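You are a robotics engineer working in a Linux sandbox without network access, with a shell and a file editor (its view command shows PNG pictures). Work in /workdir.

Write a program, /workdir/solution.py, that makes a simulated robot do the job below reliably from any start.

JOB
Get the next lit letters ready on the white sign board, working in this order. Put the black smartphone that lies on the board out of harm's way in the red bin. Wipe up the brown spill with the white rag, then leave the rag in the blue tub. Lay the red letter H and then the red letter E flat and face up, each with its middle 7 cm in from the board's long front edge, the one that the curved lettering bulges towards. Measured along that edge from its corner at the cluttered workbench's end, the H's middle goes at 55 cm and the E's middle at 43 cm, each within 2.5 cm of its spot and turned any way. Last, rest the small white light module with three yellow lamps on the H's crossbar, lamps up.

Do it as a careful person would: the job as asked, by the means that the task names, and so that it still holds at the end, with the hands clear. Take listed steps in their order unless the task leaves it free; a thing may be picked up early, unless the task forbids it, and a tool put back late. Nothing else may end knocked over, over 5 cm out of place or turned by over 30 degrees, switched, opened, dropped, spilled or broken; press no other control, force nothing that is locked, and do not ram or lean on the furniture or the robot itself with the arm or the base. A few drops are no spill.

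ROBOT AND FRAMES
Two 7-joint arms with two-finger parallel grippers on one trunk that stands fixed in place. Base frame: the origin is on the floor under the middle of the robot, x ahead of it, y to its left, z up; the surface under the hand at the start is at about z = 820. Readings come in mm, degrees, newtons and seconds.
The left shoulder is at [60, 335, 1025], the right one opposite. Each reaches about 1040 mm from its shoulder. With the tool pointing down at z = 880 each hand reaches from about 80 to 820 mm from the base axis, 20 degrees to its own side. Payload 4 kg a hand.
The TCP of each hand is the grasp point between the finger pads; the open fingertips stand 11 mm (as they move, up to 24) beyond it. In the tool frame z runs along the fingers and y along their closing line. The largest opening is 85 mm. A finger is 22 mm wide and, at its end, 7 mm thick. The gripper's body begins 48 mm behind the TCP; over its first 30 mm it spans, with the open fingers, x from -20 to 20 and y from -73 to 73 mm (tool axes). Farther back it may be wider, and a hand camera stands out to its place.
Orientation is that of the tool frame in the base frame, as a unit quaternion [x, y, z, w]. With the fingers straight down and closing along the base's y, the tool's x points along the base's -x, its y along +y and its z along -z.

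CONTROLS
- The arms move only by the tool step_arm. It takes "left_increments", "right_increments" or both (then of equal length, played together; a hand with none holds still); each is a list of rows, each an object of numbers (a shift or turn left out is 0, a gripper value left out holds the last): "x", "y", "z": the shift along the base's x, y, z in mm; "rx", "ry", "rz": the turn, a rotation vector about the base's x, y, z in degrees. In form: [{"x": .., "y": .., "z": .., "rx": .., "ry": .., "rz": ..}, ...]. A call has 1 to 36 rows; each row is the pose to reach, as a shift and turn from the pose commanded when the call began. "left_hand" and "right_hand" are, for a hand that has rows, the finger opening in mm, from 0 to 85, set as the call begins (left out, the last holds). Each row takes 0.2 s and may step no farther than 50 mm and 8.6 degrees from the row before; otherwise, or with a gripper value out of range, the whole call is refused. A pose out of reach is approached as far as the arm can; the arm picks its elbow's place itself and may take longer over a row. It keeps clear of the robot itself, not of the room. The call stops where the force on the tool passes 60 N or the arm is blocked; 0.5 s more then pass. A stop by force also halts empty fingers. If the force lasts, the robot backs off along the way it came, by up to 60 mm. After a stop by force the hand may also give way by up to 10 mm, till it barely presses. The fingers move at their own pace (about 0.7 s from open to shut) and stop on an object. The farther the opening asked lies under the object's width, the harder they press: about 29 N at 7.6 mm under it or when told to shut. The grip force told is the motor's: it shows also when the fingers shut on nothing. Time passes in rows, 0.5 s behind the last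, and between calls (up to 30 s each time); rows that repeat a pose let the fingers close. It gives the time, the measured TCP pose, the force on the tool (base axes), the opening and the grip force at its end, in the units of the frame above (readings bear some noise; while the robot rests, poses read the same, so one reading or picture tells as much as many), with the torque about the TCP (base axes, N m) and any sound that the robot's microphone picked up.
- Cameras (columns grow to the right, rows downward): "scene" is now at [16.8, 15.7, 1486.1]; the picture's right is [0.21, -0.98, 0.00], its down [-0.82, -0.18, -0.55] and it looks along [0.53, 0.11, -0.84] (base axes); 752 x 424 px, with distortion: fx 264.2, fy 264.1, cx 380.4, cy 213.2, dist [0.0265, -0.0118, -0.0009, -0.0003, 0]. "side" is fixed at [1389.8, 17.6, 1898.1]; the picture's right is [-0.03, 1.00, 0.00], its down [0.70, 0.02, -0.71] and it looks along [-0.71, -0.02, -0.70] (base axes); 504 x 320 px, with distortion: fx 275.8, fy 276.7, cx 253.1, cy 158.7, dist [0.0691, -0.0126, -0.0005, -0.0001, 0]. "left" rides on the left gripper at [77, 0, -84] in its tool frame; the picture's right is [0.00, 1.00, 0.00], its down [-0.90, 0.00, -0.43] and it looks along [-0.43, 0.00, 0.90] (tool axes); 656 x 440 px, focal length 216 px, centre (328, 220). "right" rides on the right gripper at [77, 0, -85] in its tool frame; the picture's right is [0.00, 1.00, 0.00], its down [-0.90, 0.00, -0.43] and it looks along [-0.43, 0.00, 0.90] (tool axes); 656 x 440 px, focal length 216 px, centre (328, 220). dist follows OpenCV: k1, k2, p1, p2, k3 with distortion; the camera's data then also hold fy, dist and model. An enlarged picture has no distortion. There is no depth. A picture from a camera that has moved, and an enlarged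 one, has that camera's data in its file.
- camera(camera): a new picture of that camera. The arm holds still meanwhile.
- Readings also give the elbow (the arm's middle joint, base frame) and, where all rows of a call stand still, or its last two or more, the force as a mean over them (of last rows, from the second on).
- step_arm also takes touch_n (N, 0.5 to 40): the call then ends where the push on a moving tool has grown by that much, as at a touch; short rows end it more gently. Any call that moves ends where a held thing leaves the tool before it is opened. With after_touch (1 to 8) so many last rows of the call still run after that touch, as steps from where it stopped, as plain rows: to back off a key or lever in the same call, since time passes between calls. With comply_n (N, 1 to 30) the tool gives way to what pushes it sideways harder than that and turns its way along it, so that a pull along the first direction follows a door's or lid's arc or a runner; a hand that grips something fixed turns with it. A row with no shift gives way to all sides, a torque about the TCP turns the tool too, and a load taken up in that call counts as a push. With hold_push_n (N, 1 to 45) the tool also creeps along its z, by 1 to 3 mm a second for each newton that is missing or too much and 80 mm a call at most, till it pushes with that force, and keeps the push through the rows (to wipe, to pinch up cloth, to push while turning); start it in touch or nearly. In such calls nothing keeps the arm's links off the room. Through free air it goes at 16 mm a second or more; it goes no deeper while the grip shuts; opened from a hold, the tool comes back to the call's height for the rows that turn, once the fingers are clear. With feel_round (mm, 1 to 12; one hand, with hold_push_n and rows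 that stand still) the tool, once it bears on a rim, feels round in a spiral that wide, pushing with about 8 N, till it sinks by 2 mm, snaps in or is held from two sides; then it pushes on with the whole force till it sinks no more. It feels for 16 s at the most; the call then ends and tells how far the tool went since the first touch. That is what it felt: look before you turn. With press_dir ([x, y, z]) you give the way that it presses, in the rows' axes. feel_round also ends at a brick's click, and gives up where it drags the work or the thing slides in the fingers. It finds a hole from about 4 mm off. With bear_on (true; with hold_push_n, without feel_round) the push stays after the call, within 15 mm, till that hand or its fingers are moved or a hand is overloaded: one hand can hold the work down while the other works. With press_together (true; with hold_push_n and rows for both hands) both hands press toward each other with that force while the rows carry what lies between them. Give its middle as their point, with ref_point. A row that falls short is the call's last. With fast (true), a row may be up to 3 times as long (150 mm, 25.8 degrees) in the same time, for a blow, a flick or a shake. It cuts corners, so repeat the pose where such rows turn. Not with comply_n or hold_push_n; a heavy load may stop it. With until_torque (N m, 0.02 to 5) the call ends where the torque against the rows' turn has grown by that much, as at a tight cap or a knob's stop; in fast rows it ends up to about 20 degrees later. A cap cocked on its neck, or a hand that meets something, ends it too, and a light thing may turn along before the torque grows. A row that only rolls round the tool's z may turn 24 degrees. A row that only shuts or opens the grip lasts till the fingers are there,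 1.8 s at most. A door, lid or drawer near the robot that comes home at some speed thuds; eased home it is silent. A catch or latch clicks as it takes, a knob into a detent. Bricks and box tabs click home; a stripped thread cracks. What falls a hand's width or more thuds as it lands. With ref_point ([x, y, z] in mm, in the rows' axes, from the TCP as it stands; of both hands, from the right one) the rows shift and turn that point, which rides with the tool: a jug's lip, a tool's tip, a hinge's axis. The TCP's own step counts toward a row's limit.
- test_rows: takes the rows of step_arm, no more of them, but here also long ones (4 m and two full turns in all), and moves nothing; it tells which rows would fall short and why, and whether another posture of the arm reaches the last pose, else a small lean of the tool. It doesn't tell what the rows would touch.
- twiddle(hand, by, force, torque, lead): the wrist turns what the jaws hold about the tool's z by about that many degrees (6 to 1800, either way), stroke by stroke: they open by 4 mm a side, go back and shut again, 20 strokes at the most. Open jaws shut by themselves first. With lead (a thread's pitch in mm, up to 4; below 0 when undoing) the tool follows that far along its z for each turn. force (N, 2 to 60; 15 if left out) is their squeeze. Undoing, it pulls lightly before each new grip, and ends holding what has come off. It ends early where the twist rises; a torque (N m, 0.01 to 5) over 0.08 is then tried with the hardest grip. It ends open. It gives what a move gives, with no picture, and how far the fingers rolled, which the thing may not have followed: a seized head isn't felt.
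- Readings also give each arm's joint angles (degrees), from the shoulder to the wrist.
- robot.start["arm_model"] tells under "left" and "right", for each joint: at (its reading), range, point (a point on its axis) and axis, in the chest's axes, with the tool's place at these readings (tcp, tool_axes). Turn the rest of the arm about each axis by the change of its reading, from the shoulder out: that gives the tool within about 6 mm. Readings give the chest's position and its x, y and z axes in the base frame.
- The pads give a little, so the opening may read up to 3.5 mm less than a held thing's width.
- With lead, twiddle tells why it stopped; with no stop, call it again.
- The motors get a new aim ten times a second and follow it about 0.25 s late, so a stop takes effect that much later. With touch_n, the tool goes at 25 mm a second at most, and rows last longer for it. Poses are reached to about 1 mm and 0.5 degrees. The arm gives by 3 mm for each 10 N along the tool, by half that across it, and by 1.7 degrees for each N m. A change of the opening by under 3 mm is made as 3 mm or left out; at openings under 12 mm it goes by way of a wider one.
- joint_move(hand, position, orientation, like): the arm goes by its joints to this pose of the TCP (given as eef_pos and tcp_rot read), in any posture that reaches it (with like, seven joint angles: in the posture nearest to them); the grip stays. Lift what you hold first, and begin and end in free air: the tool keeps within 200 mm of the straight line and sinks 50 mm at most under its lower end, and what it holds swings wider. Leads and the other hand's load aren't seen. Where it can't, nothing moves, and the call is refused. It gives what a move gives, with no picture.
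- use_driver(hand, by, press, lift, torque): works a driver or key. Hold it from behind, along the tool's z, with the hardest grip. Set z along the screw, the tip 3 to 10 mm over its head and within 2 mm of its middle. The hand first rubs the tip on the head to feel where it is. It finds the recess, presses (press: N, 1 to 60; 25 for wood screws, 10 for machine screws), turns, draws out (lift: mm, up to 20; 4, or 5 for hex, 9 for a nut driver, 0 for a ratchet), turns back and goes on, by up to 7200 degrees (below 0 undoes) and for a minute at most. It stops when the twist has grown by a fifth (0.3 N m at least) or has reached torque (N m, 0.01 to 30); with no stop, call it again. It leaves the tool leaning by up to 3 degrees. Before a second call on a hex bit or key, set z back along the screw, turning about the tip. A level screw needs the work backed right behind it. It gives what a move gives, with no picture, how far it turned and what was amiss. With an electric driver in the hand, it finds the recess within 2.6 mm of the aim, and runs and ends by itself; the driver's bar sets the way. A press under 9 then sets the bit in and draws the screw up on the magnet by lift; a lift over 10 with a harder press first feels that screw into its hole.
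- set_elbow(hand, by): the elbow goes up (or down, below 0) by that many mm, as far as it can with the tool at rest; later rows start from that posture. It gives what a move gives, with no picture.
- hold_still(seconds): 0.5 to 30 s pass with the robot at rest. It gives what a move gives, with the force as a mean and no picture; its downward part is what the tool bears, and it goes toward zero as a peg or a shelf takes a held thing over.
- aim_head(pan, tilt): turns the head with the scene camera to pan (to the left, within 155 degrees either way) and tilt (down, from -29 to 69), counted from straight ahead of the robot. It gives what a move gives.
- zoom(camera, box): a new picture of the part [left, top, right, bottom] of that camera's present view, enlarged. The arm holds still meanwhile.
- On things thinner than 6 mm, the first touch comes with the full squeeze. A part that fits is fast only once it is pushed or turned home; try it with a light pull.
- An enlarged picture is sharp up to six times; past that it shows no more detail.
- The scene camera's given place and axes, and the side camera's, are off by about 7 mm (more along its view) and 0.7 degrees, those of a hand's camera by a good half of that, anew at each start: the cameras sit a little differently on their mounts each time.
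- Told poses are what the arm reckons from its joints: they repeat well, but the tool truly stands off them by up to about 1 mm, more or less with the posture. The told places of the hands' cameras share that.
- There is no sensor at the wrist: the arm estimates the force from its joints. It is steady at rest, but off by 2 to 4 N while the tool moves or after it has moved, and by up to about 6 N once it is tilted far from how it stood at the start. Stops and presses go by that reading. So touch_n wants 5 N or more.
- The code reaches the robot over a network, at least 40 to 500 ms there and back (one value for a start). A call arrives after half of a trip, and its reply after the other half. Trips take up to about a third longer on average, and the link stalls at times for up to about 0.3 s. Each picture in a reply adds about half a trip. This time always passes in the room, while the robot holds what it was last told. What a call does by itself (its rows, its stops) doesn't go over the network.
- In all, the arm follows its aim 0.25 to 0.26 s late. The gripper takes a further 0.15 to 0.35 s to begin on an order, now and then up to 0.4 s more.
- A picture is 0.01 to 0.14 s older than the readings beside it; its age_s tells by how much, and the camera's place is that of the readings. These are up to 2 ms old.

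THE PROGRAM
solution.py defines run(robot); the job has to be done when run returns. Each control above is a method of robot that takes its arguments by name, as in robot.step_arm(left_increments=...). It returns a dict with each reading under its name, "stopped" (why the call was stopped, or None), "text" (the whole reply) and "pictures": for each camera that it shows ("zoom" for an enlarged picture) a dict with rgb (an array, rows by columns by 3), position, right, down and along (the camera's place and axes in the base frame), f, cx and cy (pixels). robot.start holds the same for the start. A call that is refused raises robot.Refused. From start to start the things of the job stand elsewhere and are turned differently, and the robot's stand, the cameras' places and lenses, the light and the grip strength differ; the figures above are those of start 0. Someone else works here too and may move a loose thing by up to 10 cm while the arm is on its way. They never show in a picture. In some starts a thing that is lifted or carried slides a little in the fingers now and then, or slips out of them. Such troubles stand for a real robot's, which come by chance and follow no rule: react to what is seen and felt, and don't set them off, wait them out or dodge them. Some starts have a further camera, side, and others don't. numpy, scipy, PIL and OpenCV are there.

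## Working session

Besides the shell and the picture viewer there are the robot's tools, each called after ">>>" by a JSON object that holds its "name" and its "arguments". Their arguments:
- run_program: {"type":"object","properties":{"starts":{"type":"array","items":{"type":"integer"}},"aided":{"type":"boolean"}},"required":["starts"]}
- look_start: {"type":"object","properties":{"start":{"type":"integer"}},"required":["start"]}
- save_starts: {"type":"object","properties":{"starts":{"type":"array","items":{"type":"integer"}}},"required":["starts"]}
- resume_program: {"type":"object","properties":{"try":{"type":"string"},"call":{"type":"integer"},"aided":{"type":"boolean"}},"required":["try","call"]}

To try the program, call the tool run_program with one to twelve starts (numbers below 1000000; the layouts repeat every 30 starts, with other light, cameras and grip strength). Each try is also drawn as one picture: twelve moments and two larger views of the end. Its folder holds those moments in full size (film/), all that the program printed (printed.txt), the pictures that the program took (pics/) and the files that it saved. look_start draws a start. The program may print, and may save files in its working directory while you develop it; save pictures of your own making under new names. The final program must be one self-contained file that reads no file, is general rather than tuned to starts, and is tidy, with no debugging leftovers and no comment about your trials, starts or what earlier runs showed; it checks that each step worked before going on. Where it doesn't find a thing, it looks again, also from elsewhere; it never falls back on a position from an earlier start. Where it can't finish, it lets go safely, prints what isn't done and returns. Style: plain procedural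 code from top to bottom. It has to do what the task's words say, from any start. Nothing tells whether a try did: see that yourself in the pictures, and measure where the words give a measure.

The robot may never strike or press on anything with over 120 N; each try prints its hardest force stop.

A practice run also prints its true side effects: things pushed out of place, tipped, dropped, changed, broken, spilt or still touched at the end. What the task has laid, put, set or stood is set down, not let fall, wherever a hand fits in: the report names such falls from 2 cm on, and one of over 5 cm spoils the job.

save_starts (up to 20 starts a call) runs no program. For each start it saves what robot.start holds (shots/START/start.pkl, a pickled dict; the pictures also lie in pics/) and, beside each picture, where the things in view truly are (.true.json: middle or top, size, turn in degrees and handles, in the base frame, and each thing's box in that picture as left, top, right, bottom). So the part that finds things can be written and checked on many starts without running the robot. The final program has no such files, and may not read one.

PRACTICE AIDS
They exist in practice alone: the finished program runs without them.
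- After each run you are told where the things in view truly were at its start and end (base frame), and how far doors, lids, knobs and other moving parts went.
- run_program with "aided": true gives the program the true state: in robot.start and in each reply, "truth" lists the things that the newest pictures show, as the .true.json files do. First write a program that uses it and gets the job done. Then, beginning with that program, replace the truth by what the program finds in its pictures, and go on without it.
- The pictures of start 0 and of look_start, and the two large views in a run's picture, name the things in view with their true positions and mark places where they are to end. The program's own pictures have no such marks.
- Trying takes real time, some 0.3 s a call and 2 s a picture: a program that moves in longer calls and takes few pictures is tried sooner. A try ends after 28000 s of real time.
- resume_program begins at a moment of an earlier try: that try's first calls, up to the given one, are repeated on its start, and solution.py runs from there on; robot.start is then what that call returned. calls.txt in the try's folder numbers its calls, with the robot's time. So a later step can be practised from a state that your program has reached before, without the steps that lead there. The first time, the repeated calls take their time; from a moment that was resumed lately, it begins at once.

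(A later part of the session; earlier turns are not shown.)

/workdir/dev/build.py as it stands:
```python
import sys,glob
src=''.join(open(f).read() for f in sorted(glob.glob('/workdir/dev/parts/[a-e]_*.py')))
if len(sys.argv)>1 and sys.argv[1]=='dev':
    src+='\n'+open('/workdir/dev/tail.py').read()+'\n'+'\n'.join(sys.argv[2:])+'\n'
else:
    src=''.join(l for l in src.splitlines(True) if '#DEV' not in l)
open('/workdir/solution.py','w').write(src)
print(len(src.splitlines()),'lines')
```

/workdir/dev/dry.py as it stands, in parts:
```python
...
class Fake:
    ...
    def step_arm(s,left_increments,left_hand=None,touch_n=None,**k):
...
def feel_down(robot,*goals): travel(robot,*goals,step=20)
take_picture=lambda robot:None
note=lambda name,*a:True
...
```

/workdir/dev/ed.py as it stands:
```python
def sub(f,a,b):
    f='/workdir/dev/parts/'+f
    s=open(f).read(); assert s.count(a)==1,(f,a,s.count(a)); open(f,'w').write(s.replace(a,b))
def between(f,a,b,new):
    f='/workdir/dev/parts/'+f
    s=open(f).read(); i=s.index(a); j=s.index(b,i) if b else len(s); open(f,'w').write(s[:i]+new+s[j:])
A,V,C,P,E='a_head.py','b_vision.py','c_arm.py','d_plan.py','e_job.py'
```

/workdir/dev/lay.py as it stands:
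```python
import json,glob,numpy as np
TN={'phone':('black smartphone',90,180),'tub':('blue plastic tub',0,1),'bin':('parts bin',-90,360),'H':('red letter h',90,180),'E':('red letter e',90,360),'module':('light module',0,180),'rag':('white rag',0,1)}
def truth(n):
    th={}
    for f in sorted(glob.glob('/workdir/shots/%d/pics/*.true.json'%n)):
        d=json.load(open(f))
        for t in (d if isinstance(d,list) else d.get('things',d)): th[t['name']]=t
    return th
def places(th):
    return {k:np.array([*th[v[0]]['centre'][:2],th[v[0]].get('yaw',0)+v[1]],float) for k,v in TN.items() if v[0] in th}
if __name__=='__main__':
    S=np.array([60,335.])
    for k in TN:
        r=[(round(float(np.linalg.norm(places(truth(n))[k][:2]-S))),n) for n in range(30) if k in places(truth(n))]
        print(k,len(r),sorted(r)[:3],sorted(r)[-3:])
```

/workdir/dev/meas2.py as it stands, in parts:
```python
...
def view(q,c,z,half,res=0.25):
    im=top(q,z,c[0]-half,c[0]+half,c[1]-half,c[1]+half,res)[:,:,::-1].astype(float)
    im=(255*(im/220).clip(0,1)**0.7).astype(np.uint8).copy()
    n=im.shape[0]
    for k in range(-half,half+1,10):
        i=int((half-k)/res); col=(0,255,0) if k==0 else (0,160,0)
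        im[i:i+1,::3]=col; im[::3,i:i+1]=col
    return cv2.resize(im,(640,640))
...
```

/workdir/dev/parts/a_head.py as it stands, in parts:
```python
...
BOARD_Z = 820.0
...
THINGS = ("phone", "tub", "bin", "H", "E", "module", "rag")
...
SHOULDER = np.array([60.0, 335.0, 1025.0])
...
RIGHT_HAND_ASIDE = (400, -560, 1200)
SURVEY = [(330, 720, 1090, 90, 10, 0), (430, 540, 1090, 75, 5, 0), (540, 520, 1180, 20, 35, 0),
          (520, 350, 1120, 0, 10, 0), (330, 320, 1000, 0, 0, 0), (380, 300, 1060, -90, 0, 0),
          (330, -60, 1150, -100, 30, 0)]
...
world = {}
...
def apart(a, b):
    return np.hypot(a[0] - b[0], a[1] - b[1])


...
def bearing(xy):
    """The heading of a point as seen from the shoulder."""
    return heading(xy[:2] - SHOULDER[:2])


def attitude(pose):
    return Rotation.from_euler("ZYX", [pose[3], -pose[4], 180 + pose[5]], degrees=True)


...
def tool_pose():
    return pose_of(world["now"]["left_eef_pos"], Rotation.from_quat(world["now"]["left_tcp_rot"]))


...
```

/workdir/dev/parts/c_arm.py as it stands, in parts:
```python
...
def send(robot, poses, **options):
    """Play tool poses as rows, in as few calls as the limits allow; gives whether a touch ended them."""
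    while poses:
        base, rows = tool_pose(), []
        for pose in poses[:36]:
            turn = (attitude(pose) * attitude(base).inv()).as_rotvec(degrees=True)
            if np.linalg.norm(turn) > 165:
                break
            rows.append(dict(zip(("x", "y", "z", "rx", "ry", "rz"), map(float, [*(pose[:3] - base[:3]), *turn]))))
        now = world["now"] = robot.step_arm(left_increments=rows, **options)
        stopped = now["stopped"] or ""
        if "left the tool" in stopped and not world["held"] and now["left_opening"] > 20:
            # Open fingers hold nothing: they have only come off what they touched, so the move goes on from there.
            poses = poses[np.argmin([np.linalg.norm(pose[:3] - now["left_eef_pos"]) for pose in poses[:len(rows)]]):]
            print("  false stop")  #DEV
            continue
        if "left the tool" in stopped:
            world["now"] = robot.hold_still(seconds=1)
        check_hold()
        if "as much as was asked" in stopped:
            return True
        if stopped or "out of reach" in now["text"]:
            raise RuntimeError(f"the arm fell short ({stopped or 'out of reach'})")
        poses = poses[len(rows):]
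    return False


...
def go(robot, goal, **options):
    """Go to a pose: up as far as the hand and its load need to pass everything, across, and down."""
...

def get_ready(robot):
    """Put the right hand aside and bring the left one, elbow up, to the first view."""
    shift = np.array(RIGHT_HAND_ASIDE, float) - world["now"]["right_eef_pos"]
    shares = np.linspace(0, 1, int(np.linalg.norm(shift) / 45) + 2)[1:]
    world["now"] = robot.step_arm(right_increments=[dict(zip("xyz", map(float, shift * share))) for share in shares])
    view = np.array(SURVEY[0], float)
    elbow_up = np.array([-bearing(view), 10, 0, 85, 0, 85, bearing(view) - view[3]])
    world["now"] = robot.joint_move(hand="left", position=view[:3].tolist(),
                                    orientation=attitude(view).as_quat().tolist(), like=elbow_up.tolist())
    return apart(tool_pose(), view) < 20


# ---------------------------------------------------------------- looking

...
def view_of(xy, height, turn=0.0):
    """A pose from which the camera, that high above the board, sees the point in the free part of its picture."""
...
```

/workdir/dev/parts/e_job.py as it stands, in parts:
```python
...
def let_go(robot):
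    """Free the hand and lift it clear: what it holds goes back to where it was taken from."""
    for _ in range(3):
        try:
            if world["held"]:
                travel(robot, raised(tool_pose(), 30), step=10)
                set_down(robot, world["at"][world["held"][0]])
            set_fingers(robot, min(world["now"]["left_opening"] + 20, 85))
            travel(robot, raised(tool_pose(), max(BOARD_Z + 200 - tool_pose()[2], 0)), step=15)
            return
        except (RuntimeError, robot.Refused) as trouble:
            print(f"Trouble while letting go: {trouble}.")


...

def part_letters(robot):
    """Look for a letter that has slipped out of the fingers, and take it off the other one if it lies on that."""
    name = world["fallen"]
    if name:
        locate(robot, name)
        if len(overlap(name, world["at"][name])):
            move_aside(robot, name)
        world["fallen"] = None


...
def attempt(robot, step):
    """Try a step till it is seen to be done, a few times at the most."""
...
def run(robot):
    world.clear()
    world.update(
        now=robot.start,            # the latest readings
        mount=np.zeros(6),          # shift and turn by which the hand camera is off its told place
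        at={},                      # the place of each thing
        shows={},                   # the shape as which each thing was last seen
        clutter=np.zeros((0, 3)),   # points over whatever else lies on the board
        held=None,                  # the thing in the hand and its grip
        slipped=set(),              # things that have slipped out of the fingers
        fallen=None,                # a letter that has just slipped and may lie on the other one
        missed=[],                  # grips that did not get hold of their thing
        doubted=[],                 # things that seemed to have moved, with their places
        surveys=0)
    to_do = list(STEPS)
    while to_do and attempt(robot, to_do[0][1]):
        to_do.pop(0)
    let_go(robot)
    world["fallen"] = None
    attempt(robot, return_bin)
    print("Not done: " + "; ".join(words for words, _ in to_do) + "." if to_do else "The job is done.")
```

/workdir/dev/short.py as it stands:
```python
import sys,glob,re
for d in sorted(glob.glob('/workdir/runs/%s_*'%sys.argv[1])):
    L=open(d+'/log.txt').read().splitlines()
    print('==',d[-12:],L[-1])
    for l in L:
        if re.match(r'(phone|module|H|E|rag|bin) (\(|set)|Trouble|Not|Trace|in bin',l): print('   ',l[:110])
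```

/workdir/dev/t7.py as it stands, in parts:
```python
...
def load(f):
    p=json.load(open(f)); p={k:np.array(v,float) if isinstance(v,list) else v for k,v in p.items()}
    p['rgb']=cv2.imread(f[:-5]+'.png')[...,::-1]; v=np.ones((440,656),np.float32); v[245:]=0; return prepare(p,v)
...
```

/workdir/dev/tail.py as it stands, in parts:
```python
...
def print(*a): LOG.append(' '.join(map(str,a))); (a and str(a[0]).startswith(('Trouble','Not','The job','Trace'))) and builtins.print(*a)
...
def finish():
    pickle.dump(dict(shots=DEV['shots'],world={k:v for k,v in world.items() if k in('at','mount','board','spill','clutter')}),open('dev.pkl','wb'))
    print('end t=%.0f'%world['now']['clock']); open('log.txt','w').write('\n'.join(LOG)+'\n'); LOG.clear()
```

>>> {"name": "run_program", "arguments": {"starts": [500,501,503,506,508,509], "aided": true}}

```text
start 500: the program ran to its end; ended at 230 s after 134 calls; force stops 0; side effects: none; picture: runs/042_start500/film.png
truly, at the start (base frame, mm): black smartphone middle [596.0, 499.0, 825.0], turned 105.0 degrees; parts bin middle [650.0, 681.0, 882.0], turned -77.0 degrees; white rag middle [455.0, 248.0, 827.0], its own corners [[387.0, 243.0, 822.0], [408.0, 218.0, 821.0], [490.0, 191.0, 821.0], [458.0, 189.0, 827.0]], 52% lying open; blue plastic tub middle [643.0, 348.0, 843.0], turned 4.0 degrees; red letter h middle [244.0, 705.0, 825.0], turned -90.0 degrees; sign board top [540.0, 300.0, 820.0], turned -90.0 degrees; red letter e middle [192.0, 555.0, 825.0], turned -90.0 degrees; light module middle [328.0, 497.0, 823.0], turned 148.0 degrees; blue backing liner middle [435.0, 10.0, 829.0], its own corners [[362.0, 21.0, 826.0], [780.0, 146.0, 823.0], [780.0, 146.0,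 829.0], [361.0, 17.0, 822.0]], 99% lying open; self-adhesive light strip middle [434.0, 10.0, 829.0], its own corners [[402.0, 5.0, 821.0], [781.0, 145.0, 823.0], [781.0, 145.0, 829.0], [401.0, 0.0, 821.0]], 98% lying open; curled blue liner scrap middle [305.0, -19.0, 834.0], its own corners [[338.0, -92.0, 837.0], [335.0, 11.0, 829.0], [339.0, 13.0, 827.0], [338.0, -87.0, 837.0]], 66% lying open
truly, at the end (base frame, mm): black smartphone middle [596.0, 499.0, 825.0], turned 105.0 degrees; parts bin middle [650.0, 681.0, 882.0], turned -77.0 degrees; white rag middle [455.0, 248.0, 827.0], its own corners [[387.0, 243.0, 822.0], [408.0, 218.0, 821.0], [490.0, 191.0, 821.0], [458.0, 189.0, 827.0]], 52% lying open; blue plastic tub middle [643.0, 348.0, 843.0], turned 4.0 degrees; red letter h middle [199.0, 238.0, 826.0], turned -120.0 degrees; sign board top [540.0, 300.0, 820.0], turned -90.0 degrees; red letter e middle [198.0, 119.0, 825.0], turned 40.0 degrees; light module middle [328.0, 497.0, 823.0], turned 148.0 degrees; curled blue liner scrap middle [305.0, -19.0, 834.0], its own corners [[338.0, -92.0, 837.0], [335.0, 11.0, 829.0], [339.0, 13.0, 827.0], [338.0, -87.0, 837.0]], 66% lying open; self-adhesive light strip middle [434.0, 10.0, 829.0], its own corners [[402.0, 5.0, 821.0], [781.0, 145.0, 823.0], [781.0, 145.0, 829.0], [401.0, 0.0, 821.0]], 98% lying open; blue backing liner middle [435.0, 10.0, 829.0], its own corners [[362.0, 21.0, 826.0], [780.0, 146.0, 823.0], [780.0, 146.0, 829.0], [361.0, 17.0, 822.0]], 99% lying open; small black relay middle [604.0, -624.0, 814.0], turned -86.0 degrees
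drop H off 55 turn 104
Trouble: the H is no longer in the fingers.
drop E off 15 turn -147
Trouble: the E is no longer in the fingers.
Trouble: the arm fell short (out of reach).
Trouble: the arm fell short (out of reach).
Trouble: the arm fell short (out of reach).
Trouble: the arm fell short (out of reach).
Trouble: the arm fell short (out of reach).
Trouble: the arm fell short (out of reach).
Trouble: the arm fell short (out of reach).
Trouble: the arm fell short (out of reach).
Trouble: the arm fell short (out of reach).
Trouble: the arm fell short (out of reach).
Not done: rest the module on the H.

start 501: the program ran to its end; ended at 204 s after 129 calls; force stops 0; side effects: none; picture: runs/042_start501/film.png
truly, at the start (base frame, mm): black smartphone middle [704.0, 307.0, 825.0], turned 124.0 degrees; parts bin middle [818.0, 665.0, 883.0], turned 147.0 degrees; white rag middle [505.0, 148.0, 827.0], its own corners [[437.0, 143.0, 822.0], [458.0, 118.0, 821.0], [540.0, 91.0, 821.0], [508.0, 89.0, 827.0]], 52% lying open; blue plastic tub middle [670.0, 140.0, 843.0], turned -90.0 degrees; red letter h middle [295.0, 607.0, 825.0], turned -90.0 degrees; sign board top [590.0, 200.0, 820.0], turned -90.0 degrees; red letter e middle [253.0, 393.0, 825.0], turned -90.0 degrees; light module middle [493.0, 284.0, 822.0], turned -54.0 degrees; curled blue liner scrap middle [355.0, -119.0, 834.0], its own corners [[388.0, -192.0, 837.0], [385.0, -89.0, 829.0], [389.0, -87.0, 827.0], [388.0, -187.0, 837.0]], 66% lying open; self-adhesive light strip middle [484.0, -90.0, 829.0], its own corners [[452.0, -95.0, 821.0], [831.0, 45.0, 823.0], [831.0, 45.0, 829.0], [451.0, -100.0, 821.0]], 98% lying open; blue backing liner middle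 [485.0, -90.0, 829.0], its own corners [[412.0, -79.0, 826.0], [830.0, 46.0, 823.0], [830.0, 46.0, 829.0], [411.0, -83.0, 822.0]], 99% lying open
truly, at the end (base frame, mm): black smartphone middle [704.0, 307.0, 825.0], turned 124.0 degrees; parts bin middle [818.0, 665.0, 883.0], turned 147.0 degrees; white rag middle [505.0, 148.0, 827.0], its own corners [[437.0, 143.0, 822.0], [458.0, 118.0, 821.0], [540.0, 91.0, 821.0], [508.0, 89.0, 827.0]], 52% lying open; blue plastic tub middle [670.0, 140.0, 843.0], turned -90.0 degrees; red letter h middle [249.0, 138.0, 825.0], turned -140.0 degrees; sign board top [590.0, 200.0, 820.0], turned -90.0 degrees; red letter e middle [248.0, 17.0, 825.0], turned 110.0 degrees; light module middle [248.0, 134.0, 832.0], turned 41.0 degrees; curled blue liner scrap middle [355.0, -119.0, 834.0], its own corners [[388.0, -192.0, 837.0], [385.0, -89.0, 829.0], [389.0, -87.0, 827.0], [388.0, -187.0, 837.0]], 66% lying open; self-adhesive light strip middle [484.0, -90.0, 829.0], its own corners [[452.0, -95.0, 821.0], [831.0, 45.0, 823.0], [831.0, 45.0, 829.0], [451.0, -100.0, 821.0]], 98% lying open; blue backing liner middle [485.0, -90.0, 829.0], its own corners [[412.0, -79.0, 826.0], [830.0, 46.0, 823.0], [830.0, 46.0, 829.0], [411.0, -83.0, 822.0]], 99% lying open
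truly, parts that move: black smartphone side button slides from 0 (shut) to 1 (open) mm: -0 at the start, -0 to -0 on the way, -0 at the end
drop H off 65 turn 30
Trouble: the H is no longer in the fingers.
drop E off 35 turn -125
Trouble: the E is no longer in the fingers.
The job is done.

start 503: the program ran to its end; ended at 233 s after 147 calls; force stops 0; side effects: none; picture: runs/042_start503/film.png
truly, at the start (base frame, mm): black smartphone middle [623.0, 398.0, 825.0], turned 89.0 degrees; parts bin middle [769.0, 659.0, 883.0], turned -46.0 degrees; white rag middle [505.0, 148.0, 827.0], its own corners [[437.0, 143.0, 822.0], [458.0, 118.0, 821.0], [540.0, 91.0, 821.0], [508.0, 89.0, 827.0]], 52% lying open; blue plastic tub middle [698.0, 209.0, 843.0], turned -156.0 degrees; red letter h middle [283.0, 577.0, 825.0], turned -90.0 degrees; sign board top [590.0, 200.0, 820.0], turned -90.0 degrees; red letter e middle [265.0, 454.0, 825.0], turned -90.0 degrees; light module middle [368.0, 471.0, 823.0], turned 40.0 degrees; curled blue liner scrap middle [355.0, -119.0, 834.0], its own corners [[388.0, -192.0, 837.0], [385.0, -89.0, 829.0], [389.0, -87.0, 827.0], [388.0, -187.0, 837.0]], 66% lying open; self-adhesive light strip middle [484.0, -90.0, 829.0], its own corners [[452.0, -95.0, 821.0], [831.0, 45.0, 823.0], [831.0, 45.0, 829.0], [451.0, -100.0, 821.0]], 98% lying open; blue backing liner middle [485.0, -90.0, 829.0], its own corners [[412.0, -79.0, 826.0], [830.0, 46.0, 823.0], [830.0, 46.0, 829.0], [411.0, -83.0, 822.0]], 99% lying open
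truly, at the end (base frame, mm): black smartphone middle [623.0, 398.0, 825.0], turned 89.0 degrees; parts bin middle [769.0, 659.0, 883.0], turned -46.0 degrees; white rag middle [505.0, 148.0, 827.0], its own corners [[437.0, 143.0, 822.0], [458.0, 118.0, 821.0], [540.0, 91.0, 821.0], [508.0, 89.0, 827.0]], 52% lying open; blue plastic tub middle [698.0, 209.0, 843.0], turned -156.0 degrees; red letter h middle [246.0, 140.0, 825.0], turned 40.0 degrees; sign board top [590.0, 200.0, 820.0], turned -90.0 degrees; red letter e middle [247.0, 20.0, 825.0], turned 110.0 degrees; light module middle [245.0, 139.0, 832.0], turned 40.0 degrees; curled blue liner scrap middle [355.0, -119.0, 834.0], its own corners [[388.0, -192.0, 837.0], [385.0, -89.0, 829.0], [389.0, -87.0, 827.0], [388.0, -187.0, 837.0]], 66% lying open; self-adhesive light strip middle [484.0, -90.0, 829.0], its own corners [[452.0, -95.0, 821.0], [831.0, 45.0, 823.0], [831.0, 45.0, 829.0], [451.0, -100.0, 821.0]], 98% lying open; blue backing liner middle [485.0, -90.0, 829.0], its own corners [[412.0, -79.0, 826.0], [830.0, 46.0, 823.0], [830.0, 46.0, 829.0], [411.0, -83.0, 822.0]], 99% lying open
truly, parts that move: black smartphone side button slides from 0 (shut) to 1 (open) mm: -0 at the start, -0 to -0 on the way, -0 at the end
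drop H off 17 turn 23
Trouble: the H is no longer in the fingers.
drop E off 6 turn 163
Trouble: the E is no longer in the fingers.
The job is done.

start 506: the program ran to its end; ended at 225 s after 132 calls; force stops 0; side effects: none; picture: runs/042_start506/film.png
truly, at the start (base frame, mm): black smartphone middle [695.0, 494.0, 825.0], turned 26.0 degrees; parts bin middle [594.0, 785.0, 883.0], turned -145.0 degrees; white rag middle [505.0, 248.0, 827.0], its own corners [[437.0, 243.0, 822.0], [458.0, 218.0, 821.0], [540.0, 191.0, 821.0], [508.0, 189.0, 827.0]], 52% lying open; blue plastic tub middle [670.0, 240.0, 843.0], turned -90.0 degrees; red letter h middle [316.0, 620.0, 825.0], turned -90.0 degrees; sign board top [590.0, 300.0, 820.0], turned -90.0 degrees; red letter e middle [258.0, 510.0, 825.0], turned -90.0 degrees; light module middle [292.0, 370.0, 823.0], turned -94.0 degrees; curled blue liner scrap middle [355.0, -19.0, 834.0], its own corners [[388.0, -92.0, 837.0], [385.0, 11.0, 829.0], [389.0, 13.0, 827.0], [388.0, -87.0, 837.0]], 66% lying open; self-adhesive light strip middle [484.0, 10.0, 829.0], its own corners [[452.0, 5.0, 821.0], [831.0, 145.0, 823.0], [831.0, 145.0, 829.0], [451.0, 1.0, 821.0]], 98% lying open; blue backing liner middle [485.0, 10.0, 829.0], its own corners [[412.0, 21.0, 826.0], [830.0, 146.0, 823.0], [830.0, 146.0, 829.0], [411.0, 17.0, 822.0]], 99% lying open
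truly, at the end (base frame, mm): black smartphone middle [695.0, 494.0, 825.0], turned 26.0 degrees; parts bin middle [594.0, 785.0, 883.0], turned -145.0 degrees; white rag middle [505.0, 248.0, 827.0], its own corners [[437.0, 243.0, 822.0], [458.0, 218.0, 821.0], [540.0, 191.0, 821.0], [508.0, 189.0, 827.0]], 52% lying open; blue plastic tub middle [670.0, 240.0, 843.0], turned -90.0 degrees; red letter h middle [249.0, 237.0, 826.0], turned -120.0 degrees; sign board top [590.0, 300.0, 820.0], turned -90.0 degrees; red letter e middle [250.0, 116.0, 825.0], turned 40.0 degrees; light module middle [250.0, 238.0, 833.0], turned -120.0 degrees; curled blue liner scrap middle [355.0, -19.0, 834.0], its own corners [[388.0, -92.0, 837.0], [385.0, 11.0, 829.0], [389.0, 13.0, 827.0], [388.0, -87.0, 837.0]], 66% lying open; self-adhesive light strip middle [484.0, 10.0, 829.0], its own corners [[452.0, 5.0, 821.0], [831.0, 145.0, 823.0], [831.0, 145.0, 829.0], [451.0, 1.0, 821.0]], 98% lying open; blue backing liner middle [485.0, 10.0, 829.0], its own corners [[412.0, 21.0, 826.0], [830.0, 146.0, 823.0], [830.0, 146.0, 829.0], [411.0, 17.0, 822.0]], 99% lying open
drop H off 11 turn 72
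Trouble: the H is no longer in the fingers.
drop E off 58 turn -170
Trouble: the E is no longer in the fingers.
The job is done.

start 508: the program ran to its end; ended at 224 s after 153 calls; force stops 0; side effects: none; picture: runs/042_start508/film.png
truly, at the start (base frame, mm): black smartphone middle [719.0, 445.0, 825.0], turned -166.0 degrees; parts bin middle [657.0, 718.0, 883.0], turned 48.0 degrees; white rag middle [555.0, 248.0, 827.0], its own corners [[487.0, 243.0, 822.0], [508.0, 218.0, 821.0], [590.0, 191.0, 821.0], [558.0, 189.0, 827.0]], 52% lying open; blue plastic tub middle [720.0, 240.0, 843.0], turned -90.0 degrees; red letter h middle [347.0, 563.0, 825.0], turned -90.0 degrees; sign board top [640.0, 300.0, 820.0], turned -90.0 degrees; red letter e middle [311.0, 382.0, 826.0], turned -90.0 degrees; light module middle [460.0, 207.0, 822.0], turned -61.0 degrees; curled blue liner scrap middle [405.0, -19.0, 834.0], its own corners [[438.0, -92.0, 837.0], [435.0, 11.0, 829.0], [439.0, 13.0, 827.0], [438.0, -87.0, 837.0]], 66% lying open; self-adhesive light strip middle [534.0, 10.0, 829.0], its own corners [[502.0, 5.0, 821.0], [881.0, 145.0, 823.0], [881.0, 145.0, 829.0], [501.0, 0.0, 821.0]], 98% lying open; blue backing liner middle [535.0, 10.0, 829.0], its own corners [[462.0, 21.0, 826.0], [880.0, 146.0, 823.0], [880.0, 146.0, 829.0], [461.0, 17.0, 822.0]], 99% lying open
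truly, at the end (base frame, mm): black smartphone middle [719.0, 445.0, 825.0], turned -166.0 degrees; parts bin middle [657.0, 718.0, 883.0], turned 48.0 degrees; white rag middle [555.0, 248.0, 827.0], its own corners [[487.0, 243.0, 822.0], [508.0, 218.0, 821.0], [590.0, 191.0, 821.0], [558.0, 189.0, 827.0]], 52% lying open; blue plastic tub middle [720.0, 240.0, 843.0], turned -90.0 degrees; red letter h middle [297.0, 239.0, 826.0], turned 70.0 degrees; sign board top [640.0, 300.0, 820.0], turned -90.0 degrees; red letter e middle [299.0, 118.0, 825.0], turned 50.0 degrees; light module middle [299.0, 240.0, 833.0], turned -110.0 degrees; curled blue liner scrap middle [405.0, -19.0, 834.0], its own corners [[438.0, -92.0, 837.0], [435.0, 11.0, 829.0], [439.0, 13.0, 827.0], [438.0, -87.0, 837.0]], 66% lying open; self-adhesive light strip middle [534.0, 10.0, 829.0], its own corners [[502.0, 5.0, 821.0], [881.0, 145.0, 823.0], [881.0, 145.0, 829.0], [501.0, 0.0, 821.0]], 98% lying open; blue backing liner middle [535.0, 10.0, 829.0], its own corners [[462.0, 21.0, 826.0], [880.0, 146.0, 823.0], [880.0, 146.0, 829.0], [461.0, 17.0, 822.0]], 99% lying open
truly, parts that move: black smartphone side button slides from 0 (shut) to 1 (open) mm: -0 at the start, -0 to -0 on the way, -0 at the end
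drop H off 11 turn -46
Trouble: the H is no longer in the fingers.
drop E off 18 turn -175
Trouble: the E is no longer in the fingers.
The job is done.

start 509: the program ran to its end; ended at 271 s after 150 calls; force stops 0; side effects: none; picture: runs/042_start509/film.png
truly, at the start (base frame, mm): black smartphone middle [642.0, 509.0, 825.0], turned 84.0 degrees; parts bin middle [671.0, 876.0, 883.0], turned 173.0 degrees; white rag middle [505.0, 298.0, 827.0], its own corners [[437.0, 293.0, 822.0], [458.0, 268.0, 821.0], [540.0, 241.0, 821.0], [508.0, 239.0, 827.0]], 52% lying open; blue plastic tub middle [670.0, 290.0, 843.0], turned -90.0 degrees; red letter h middle [263.0, 620.0, 825.0], turned -90.0 degrees; sign board top [590.0, 350.0, 820.0], turned -90.0 degrees; red letter e middle [221.0, 511.0, 825.0], turned -90.0 degrees; light module middle [218.0, 407.0, 822.0], turned -134.0 degrees; curled blue liner scrap middle [355.0, 31.0, 834.0], its own corners [[388.0, -42.0, 837.0], [385.0, 61.0, 829.0], [389.0, 63.0, 827.0], [388.0, -37.0, 837.0]], 66% lying open; blue backing liner middle [485.0, 60.0, 829.0], its own corners [[412.0, 71.0, 826.0], [830.0, 196.0, 823.0], [830.0, 196.0, 829.0], [411.0, 67.0, 822.0]], 99% lying open; self-adhesive light strip middle [484.0, 60.0, 829.0], its own corners [[452.0, 55.0, 821.0], [831.0, 195.0, 823.0], [831.0, 195.0, 829.0], [451.0, 50.0, 821.0]], 98% lying open
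truly, at the end (base frame, mm): black smartphone middle [642.0, 509.0, 825.0], turned 84.0 degrees; parts bin middle [671.0, 876.0, 883.0], turned 173.0 degrees; white rag middle [505.0, 298.0, 827.0], its own corners [[437.0, 293.0, 822.0], [458.0, 268.0, 821.0], [540.0, 241.0, 821.0], [508.0, 239.0, 827.0]], 52% lying open; blue plastic tub middle [670.0, 290.0, 843.0], turned -90.0 degrees; red letter h middle [252.0, 289.0, 826.0], turned -101.0 degrees; sign board top [590.0, 350.0, 820.0], turned -90.0 degrees; red letter e middle [247.0, 169.0, 825.0], turned -130.0 degrees; light module middle [251.0, 287.0, 833.0], turned 79.0 degrees; curled blue liner scrap middle [355.0, 31.0, 834.0], its own corners [[388.0, -42.0, 837.0], [385.0, 61.0, 829.0], [389.0, 63.0, 827.0], [388.0, -37.0, 837.0]], 66% lying open; self-adhesive light strip middle [484.0, 60.0, 829.0], its own corners [[452.0, 55.0, 821.0], [831.0, 195.0, 823.0], [831.0, 195.0, 829.0], [451.0, 50.0, 821.0]], 98% lying open; blue backing liner middle [485.0, 60.0, 829.0], its own corners [[412.0, 71.0, 826.0], [830.0, 196.0, 823.0], [830.0, 196.0, 829.0], [411.0, 67.0, 822.0]], 99% lying open
drop H off 54 turn -6
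Trouble: the H is no longer in the fingers.
drop E off 21 turn 8
Trouble: the E is no longer in the fingers.
The job is done.
```

```bash
cd /workdir/dev; python3 dry.py 2>&1 | head -8 | cut -c1-300; sed -n '/== lay the E/,$p' ../runs/042_start500/log.txt | cut -c1-120 | tail -32; tail -32 ../runs/042_start500/calls.txt | tr '\n' ';'; python3 short.py 042 | grep -v "module\|Trouble" | cut -c1-60 | paste - - | head -50
```

```text
(0, None)  FAIL bring the bin within reach: the bin is nowhere to be seen | 
(1, None)  FAIL bring the bin within reach: the bin is nowhere to be seen | 
(2, None)  FAIL bring the bin within reach: the bin is nowhere to be seen | 
(3, None)  FAIL bring the bin within reach: the bin is nowhere to be seen | 
(4, None)  FAIL bring the bin within reach: the bin is nowhere to be seen | 
(5, None)  FAIL bring the bin within reach: the bin is nowhere to be seen | 
(6, None)  FAIL bring the bin within reach: the bin is nowhere to be seen | 
(7, None)  FAIL bring the bin within reach: the bin is nowhere to be seen | 
  moved? E [-0.3  0.3  0.9] 0.92 0.93
  opening 56.0
Trouble: the E is no longer in the fingers.
  #21 E [187 247   3] moved 5 [0.91, 0.42, 0.31] err -2.1 -0.8 -0.2
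  #22 E [187 247   3] moved 0 [0.89, 0.53, 0.28] err -2.0 -0.9 -0.2
  moved? E [ 0.8 -0.3 -0.3] 0.91 0.93
  moved? E [-0.3  0.5 -0.9] 0.92 0.93
  opening 20.0
E set down 1.6 [338. 345. 845.  -0.  -6.   0.]
  #25 E [322 304  90] moved 3 [0.93, 0.45, 0.02] err -1.8 -1.3 0.0
  #26 E [323 304  90] moved 1 [0.94, 0.94, 0.02] err -1.3 -1.3 -0.3
  #27 E [322 304  90] moved 0 [0.95, 0.95, 0.49] err -1.6 -1.3 0.0
  moved? E [ 0.3  0.3 -0.6] 0.95 0.95
E (0, 4.5, 0, 180, 56, 76, 0, 0) level 1.2
  false stop
  moved? E [ 0.   0.5 -0.6] 0.95 0.96
  opening 56.0
E set down 1.8 [194. 116. 840. -50.  -0.  -0.]
  #30 E [197 118 130] moved 1 [0.95, 0.35, 0.02] err -1.1 -0.6 0.0
== rest the module on the H t=188
Trouble: the arm fell short (out of reach).
Trouble: the arm fell short (out of reach).
Trouble: the arm fell short (out of reach).
Trouble: the arm fell short (out of reach).
Trouble: the arm fell short (out of reach).
Trouble: the arm fell short (out of reach).
Trouble: the arm fell short (out of reach).
Trouble: the arm fell short (out of reach).
Trouble: the arm fell short (out of reach).
Trouble: the arm fell short (out of reach).
Not done: rest the module on the H.
end t=230
103 189.7 s step_arm;104 190.6 s step_arm;105 192.5 s step_arm;106 193.7 s step_arm;107 194.6 s step_arm;108 195.7 s step_arm;109 198.0 s step_arm;110 198.9 s step_arm;111 200.3 s step_arm;112 201.6 s step_arm;113 202.5 s step_arm;114 203.6 s step_arm;115 205.9 s step_arm;116 206.8 s step_arm;117 208.2 s step_arm;118 209.9 s step_arm;119 210.9 s step_arm;120 212.2 s step_arm;121 213.5 s step_arm;122 214.4 s step_arm;123 215.6 s step_arm;124 217.9 s step_arm;125 218.8 s step_arm;126 220.2 s step_arm;127 221.5 s step_arm;128 222.4 s step_arm;129 223.6 s step_arm;130 225.9 s step_arm;131 226.8 s step_arm;132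 228.2 s step_arm;133 229.1 s step_arm;134 230.0 s step_arm;== 042_start500 end t=230	    H (0, 0, 0, 0, 70, 85, 0, -10) level -0.0
    H (0, 0, 0, 0, 70, 85, 0, -10) level 0.1	    H set down 0.9 [200. 238. 838. -30. -10.   0.]
    E (0, 4.5, 0, 0, 56, 76, 0, 0) level 0.2	    E set down 1.6 [338. 345. 845.  -0.  -6.   0.]
    E (0, 4.5, 0, 180, 56, 76, 0, 0) level 1.2	    E set down 1.8 [194. 116. 840. -50.  -0.  -0.]
== 042_start501 end t=204	    H (0, 0, 0, 0, 70, 85, 0, 0) level 0.1
    H (0, 0, 0, 0, 70, 85, 0, 0) level 0.2	    H set down 1.3 [249. 138. 836. -50.  -0.  -0.]
    E (0, 4.5, 0, 0, 56, 76, 0, -4) level 0.0	    E set down 2.0 [303. 273. 844. -15.  -0.   0.]
    E (0, 4.5, 0, 0, 56, 76, 0, 0) level 0.2	    E set down 0.6 [ 250.   14.  840. -160.   -0.    0.]
== 042_start503 end t=233	    H (0, 0, 0, 0, 70, 85, 0, 0) level -0.4
    H set down 0.5 [250. 575. 844.  45.  -0.   0.]	    H (0, 0, 0, 0, 70, 85, 0, 0) level -0.6
    H set down 0.1 [247. 140. 836. -50.  -0.  -0.]	    E (0, 4.5, 0, 0, 56, 76, 0, 0) level 2.3
    E set down 1.1 [332. 247. 844. -15.  -0.   0.]	    E (0, 4.5, 0, 0, 56, 76, 0, 0) level 0.7
    E set down 0.6 [ 248.   15.  840. -160.   -0.    0.]	== 042_start506 end t=225
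    H (0, 0, 0, 0, 70, 85, 0, -2) level 0.0	    H (0, 0, 0, 0, 70, 85, 0, -2) level 0.1
    H set down 0.8 [249. 237. 837. -30.  -2.   0.]	    E (0, 4.5, 0, 0, 56, 76, 0, 0) level -0.2
    E set down 9.0 [378. 189. 844. -30.  -0.   0.]	    E (0, 4.5, 0, 180, 56, 76, 0, 0) level 0.1
    E set down 3.5 [246. 115. 840. -50.  -0.  -0.]	== 042_start508 end t=224
    H (0, 0, 0, 0, 70, 85, 0, 0) level 0.2	    H set down 0.4 [310. 500. 844.  30.  -0.   0.]
    H (0, 0, 0, 0, 70, 85, 0, 0) level 0.3	    H set down 1.3 [300. 238. 836. -20.  -0.   0.]
    E (0, 4.5, 0, 0, 56, 76, 0, 0) level 0.4	    E set down 2.2 [318. 382. 844.  15.  -0.   0.]
    E (0, 4.5, 0, 180, 56, 76, 0, 0) level 0.8	    E set down 0.9 [297. 115. 840. -40.   0.   0.]
== 042_start509 end t=271	    H (0, 0, 0, 0, 70, 85, 0, -6) level -0.3
    H (-28, 25, 0, 180, 20, 36, 6, 0) level -0.1	    H set down 0.1 [347. 622. 844.  45.  -0.   0.]
    H (0, 0, 0, 0, 70, 85, 0, -6) level -0.3	    H set down 1.2 [249. 290. 837. -10.  -6.   0.]
    E (0, 4.5, 0, 180, 56, 76, 0, 0) level -0.5	    E set down 2.0 [377. 232. 844. -15.  -0.   0.]
    E (0, 4.5, 0, 0, 56, 76, 0, 0) level -0.0	    E set down 0.0 [250. 174. 840. -40.   0.   0.]
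```

```bash
cd /workdir/dev; sed -i 's/^take_picture=lambda robot:None/take_picture=lambda robot:{}/' dry.py; python3 dry.py | grep -c -v "FAIL\|CRASH"; sed -n 96,104p ../runs/042_start500/calls.txt | tr '\n' ';'; grep " H \[" ../runs/042_start500/log.txt | tail -4
python3 - <<'EOF'
import pickle
D=pickle.load(open('/workdir/runs/042_start500/dev.pkl','rb')); print(D['world']['at']['H'],D['shots'][-1]['pose'])
EOF
cat > probe.py <<'EOF'
import sys,pickle
D=pickle.load(open('/workdir/runs/042_start500/dev.pkl','rb')); w=D['world']
print('''
def run(robot):
    world.update(now=robot.start,at={%s},clutter=np.zeros((0,3)),held=None,fallen=None,slipped=set())
    builtins.print(np.round(tool_pose()),robot.start['left_joint angles'] if 'left_joint angles' in robot.start else robot.start.keys())
    goal=view_of(world['at']['H'],205); builtins.print(np.round(goal,1),np.linalg.norm(goal[:3]-309.5*attitude(goal).apply([0,0,1])-SHOULDER))
    try: go(robot,goal)
    except RuntimeError as e: builtins.print(e)
    builtins.print(world['now']['text']); builtins.print(np.round(tool_pose(),1))
    builtins.print([j['range'] for j in robot.start['arm_model']['left']['joints']] if 'arm_model' in robot.start else '')
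'''%','.join('%r:np.array(%s)'%(k,v.tolist()) for k,v in w['at'].items()))
EOF
python3 build.py dev "$(python3 probe.py)"
```

```text
30
96 176.6 s step_arm;97 180.3 s step_arm;98 182.2 s step_arm;99 183.7 s step_arm;100 185.7 s step_arm;101 187.5 s step_arm;102 187.7 s camera;103 189.7 s step_arm;104 190.6 s step_arm;  #13 H [244 700   3] moved 1 [0.88, 0.32, 0.31] err -1.4 -1.3 0.1
  moved? H [0.3 0.  0.3] 0.92 0.92
  moved? H [ 0.3 -0.3  0.6] 0.92 0.92
  #16 H [198 238 150] moved 1 [0.94, 0.36, 0.35] err -1.0 -0.1 0.3
[197.96875    237.87494001 150.3125    ] [ 1.68100000e+02  1.64500000e+02  9.41000000e+02 -5.77974185e+01
  2.56160713e-01  1.04392209e-02]
1494 lines
```

>>> {"name": "resume_program", "arguments": {"try": "042_start500", "call": 102}}

```text
start 500: the program crashed; ended at 190 s after 1 calls; force stops 0; side effects: none; picture: runs/043_start500/film.png
truly, at the start (base frame, mm): black smartphone middle [596.0, 499.0, 825.0], turned 105.0 degrees; parts bin middle [650.0, 681.0, 882.0], turned -77.0 degrees; white rag middle [455.0, 248.0, 827.0], its own corners [[387.0, 243.0, 822.0], [408.0, 218.0, 821.0], [490.0, 191.0, 821.0], [458.0, 189.0, 827.0]], 52% lying open; blue plastic tub middle [643.0, 348.0, 843.0], turned 4.0 degrees; red letter h middle [244.0, 705.0, 825.0], turned -90.0 degrees; sign board top [540.0, 300.0, 820.0], turned -90.0 degrees; red letter e middle [192.0, 555.0, 825.0], turned -90.0 degrees; light module middle [328.0, 497.0, 823.0], turned 148.0 degrees; blue backing liner middle [435.0, 10.0, 829.0], its own corners [[362.0, 21.0, 826.0], [780.0, 146.0, 823.0], [780.0, 146.0, 829.0], [361.0, 17.0, 822.0]], 99% lying open; self-adhesive light strip middle [434.0, 10.0, 829.0], its own corners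 [[402.0, 5.0, 821.0], [781.0, 145.0, 823.0], [781.0, 145.0, 829.0], [401.0, 0.0, 821.0]], 98% lying open; curled blue liner scrap middle [305.0, -19.0, 834.0], its own corners [[338.0, -92.0, 837.0], [335.0, 11.0, 829.0], [339.0, 13.0, 827.0], [338.0, -87.0, 837.0]], 66% lying open
truly, at the end (base frame, mm): black smartphone middle [596.0, 499.0, 825.0], turned 105.0 degrees; parts bin middle [650.0, 681.0, 882.0], turned -77.0 degrees; white rag middle [455.0, 248.0, 827.0], its own corners [[387.0, 243.0, 822.0], [408.0, 218.0, 821.0], [490.0, 191.0, 821.0], [458.0, 189.0, 827.0]], 52% lying open; blue plastic tub middle [643.0, 348.0, 843.0], turned 4.0 degrees; red letter h middle [199.0, 238.0, 826.0], turned -120.0 degrees; sign board top [540.0, 300.0, 820.0], turned -90.0 degrees; red letter e middle [198.0, 119.0, 825.0], turned 40.0 degrees; light module middle [328.0, 497.0, 823.0], turned 148.0 degrees; curled blue liner scrap middle [305.0, -19.0, 834.0], its own corners [[338.0, -92.0, 837.0], [335.0, 11.0, 829.0], [339.0, 13.0, 827.0], [338.0, -87.0, 837.0]], 66% lying open; self-adhesive light strip middle [434.0, 10.0, 829.0], its own corners [[402.0, 5.0, 821.0], [781.0, 145.0, 823.0], [781.0, 145.0, 829.0], [401.0, 0.0, 821.0]], 98% lying open; blue backing liner middle [435.0, 10.0, 829.0], its own corners [[362.0, 21.0, 826.0], [780.0, 146.0, 823.0], [780.0, 146.0, 829.0], [361.0, 17.0, 822.0]], 99% lying open; small black relay middle [604.0, -624.0, 814.0], turned -86.0 degrees
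[168. 164. 941. -58.  -0.   0.] [162.6, 19.7, 128.7, 136.1, -18.1, 57.9, 35.4]
[153.  269.5 941.  -35.1   0.    0. ] 252.5549074193219
the arm fell short (out of reach)
clock: 189.4
left_eef_pos: [163.0, 246.2, 940.9]
left_tcp_rot: [0.938, -0.348, -0.002, -0.001]
left_contact_force: [1.7, 0.0, 0.1]
left_torque: [0.06, 0.19, 0.19]
left_opening: 84.8
left_grasp_force: 0.1
left_joint angles: [150.0, 30.1, 147.6, 142.6, -17.1, 64.7, 49.4]
left_elbow: [-117.0, 208.1, 1387.0]
left hand out of reach, approached as far as the arm can: row 4 (row 4: the arm would meet the robot's body; short by 25.0 mm and 6.0 degrees)
right_eef_pos: [400.2, -551.4, 1198.7]
right_tcp_rot: [0.0, 1.0, 0.0, 0.0]
right_contact_force: [1.8, 1.4, 1.2]
right_torque: [-0.02, 0.33, -0.03]
right_opening: 85.2
right_grasp_force: 0.1
right_joint angles: [-72.5, 38.4, -98.6, 60.9, 43.8, 117.6, 175.5]
right_elbow: [125.1, -578.0, 1359.0]
left joints allow a turn about the tool's z of: [0.0, -10.0]
chest position: [0.0, -0.1, 1024.8]
chest axes: [[1.0, 0.0, 0.0], [0.0, 1.0, 0.0], [0.0, 0.0, 1.0]]
head pan, tilt: [14.8, 53.9]
[ 1.630e+02  2.462e+02  9.409e+02 -4.070e+01 -3.000e-01  0.000e+00]
Traceback (most recent call last):
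  File "solution.py", line 1494, in run
    builtins.print([j['range'] for j in robot.start['arm_model']['left']['joints']] if 'arm_model' in robot.start else '')
                                        ~~~~~~~~~~~~~~~~~~~~~~~~~~~~~~~~^^^^^^^^^^
KeyError: 'joints'
```

```bash
cd /workdir/dev; cat > fix9.py <<'EOF'
from ed import *
sub(C,'''        if stopped or "out of reach" in now["text"]:
''','''        if stopped or "out of reach" in now["text"]:
            world["cramped"] = True
''')
between(C,'def get_ready(robot):','# ---------------------------------------------------------------- looking','''def raise_elbow(robot, pose):
    """Take the arm by its joints to a pose high above the board, in the posture with the elbow up."""
    pose = np.array(pose, float)
    elbow_up = np.array([-bearing(pose), 10, 0, 85, 0, 85, bearing(pose) - pose[3]])
    world["cramped"] = False
    world["now"] = robot.joint_move(hand="left", position=pose[:3].tolist(),
                                    orientation=attitude(pose).as_quat().tolist(), like=elbow_up.tolist())


def get_ready(robot):
    """Put the right hand aside and bring the left one to the first view."""
    shift = np.array(RIGHT_HAND_ASIDE, float) - world["now"]["right_eef_pos"]
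    shares = np.linspace(0, 1, int(np.linalg.norm(shift) / 45) + 2)[1:]
    world["now"] = robot.step_arm(right_increments=[dict(zip("xyz", map(float, shift * share))) for share in shares])
    raise_elbow(robot, SURVEY[0])
    return apart(tool_pose(), SURVEY[0]) < 20


''')
sub(E,'max(BOARD_Z + 200 - tool_pose()[2], 0)','max(BOARD_Z + 230 - tool_pose()[2], 0)')
sub(E,'''            part_letters(robot)
''','''            if world["cramped"] and not world["held"] and tool_pose()[2] > BOARD_Z + 200:
                raise_elbow(robot, SURVEY[3])
            part_letters(robot)
''')
sub(E,'''        held=None,                  # the thing in the hand and its grip
''','''        held=None,                  # the thing in the hand and its grip
        cramped=False,              # whether the arm has fallen short in its present posture
''')
EOF
python3 fix9.py; cat > probe.py <<'EOF'
import sys,pickle,numpy as np
D=pickle.load(open('/workdir/runs/042_start500/dev.pkl','rb')); w=D['world']
r=lambda a:'np.array(%s)'%np.round(a,2).tolist()
print('''
def run(robot):
    world.update(now=robot.start,mount=%s,board=%s,spill=%s,clutter=%s,at={%s},shows={n:n for n in THINGS},held=None,fallen=None,cramped=False,slipped=set(),missed=[],doubted=[],surveys=1)
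    builtins.print(attempt(robot,rest_module),world['now']['left_joint angles']); let_go(robot); finish()
'''%(r(w['mount']),r(w['board']),r(w['spill']),r(w['clutter'][::7]),','.join('%r:%s'%(k,r(v)) for k,v in w['at'].items())))
EOF
python3 build.py dev "$(python3 probe.py)"
```

```text
1499 lines
```

>>> {"name": "resume_program", "arguments": {"try": "042_start500", "call": 102}}

```text
start 500: the program ran to its end; ended at 243 s after 31 calls; force stops 0; side effects: none; picture: runs/044_start500/film.png
truly, at the start (base frame, mm): black smartphone middle [596.0, 499.0, 825.0], turned 105.0 degrees; parts bin middle [650.0, 681.0, 882.0], turned -77.0 degrees; white rag middle [455.0, 248.0, 827.0], its own corners [[387.0, 243.0, 822.0], [408.0, 218.0, 821.0], [490.0, 191.0, 821.0], [458.0, 189.0, 827.0]], 52% lying open; blue plastic tub middle [643.0, 348.0, 843.0], turned 4.0 degrees; red letter h middle [244.0, 705.0, 825.0], turned -90.0 degrees; sign board top [540.0, 300.0, 820.0], turned -90.0 degrees; red letter e middle [192.0, 555.0, 825.0], turned -90.0 degrees; light module middle [328.0, 497.0, 823.0], turned 148.0 degrees; blue backing liner middle [435.0, 10.0, 829.0], its own corners [[362.0, 21.0, 826.0], [780.0, 146.0, 823.0], [780.0, 146.0, 829.0], [361.0, 17.0, 822.0]], 99% lying open; self-adhesive light strip middle [434.0, 10.0, 829.0], its own corners [[402.0, 5.0, 821.0], [781.0, 145.0, 823.0], [781.0, 145.0, 829.0], [401.0, 0.0, 821.0]], 98% lying open; curled blue liner scrap middle [305.0, -19.0, 834.0], its own corners [[338.0, -92.0, 837.0], [335.0, 11.0, 829.0], [339.0, 13.0, 827.0], [338.0, -87.0, 837.0]], 66% lying open
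truly, at the end (base frame, mm): black smartphone middle [596.0, 499.0, 825.0], turned 105.0 degrees; parts bin middle [650.0, 681.0, 882.0], turned -77.0 degrees; white rag middle [455.0, 248.0, 827.0], its own corners [[387.0, 243.0, 822.0], [408.0, 218.0, 821.0], [490.0, 191.0, 821.0], [458.0, 189.0, 827.0]], 52% lying open; blue plastic tub middle [643.0, 348.0, 843.0], turned 4.0 degrees; red letter h middle [205.0, 235.0, 826.0], turned -120.0 degrees; sign board top [540.0, 300.0, 820.0], turned -90.0 degrees; red letter e middle [198.0, 119.0, 825.0], turned 40.0 degrees; light module middle [203.0, 234.0, 833.0], turned 60.0 degrees; curled blue liner scrap middle [305.0, -19.0, 834.0], its own corners [[338.0, -92.0, 837.0], [335.0, 11.0, 829.0], [339.0, 13.0, 827.0], [338.0, -87.0, 837.0]], 66% lying open; self-adhesive light strip middle [434.0, 10.0, 829.0], its own corners [[402.0, 5.0, 821.0], [781.0, 145.0, 823.0], [781.0, 145.0, 829.0], [401.0, 0.0, 821.0]], 98% lying open; blue backing liner middle [435.0, 10.0, 829.0], its own corners [[362.0, 21.0, 826.0], [780.0, 146.0, 823.0], [780.0, 146.0, 829.0], [361.0, 17.0, 822.0]], 99% lying open; small black relay middle [604.0, -624.0, 814.0], turned -86.0 degrees
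Trouble: the arm fell short (out of reach).
True [5.2, -17.1, -18.7, 142.0, -7.2, 54.6, 16.2]
```

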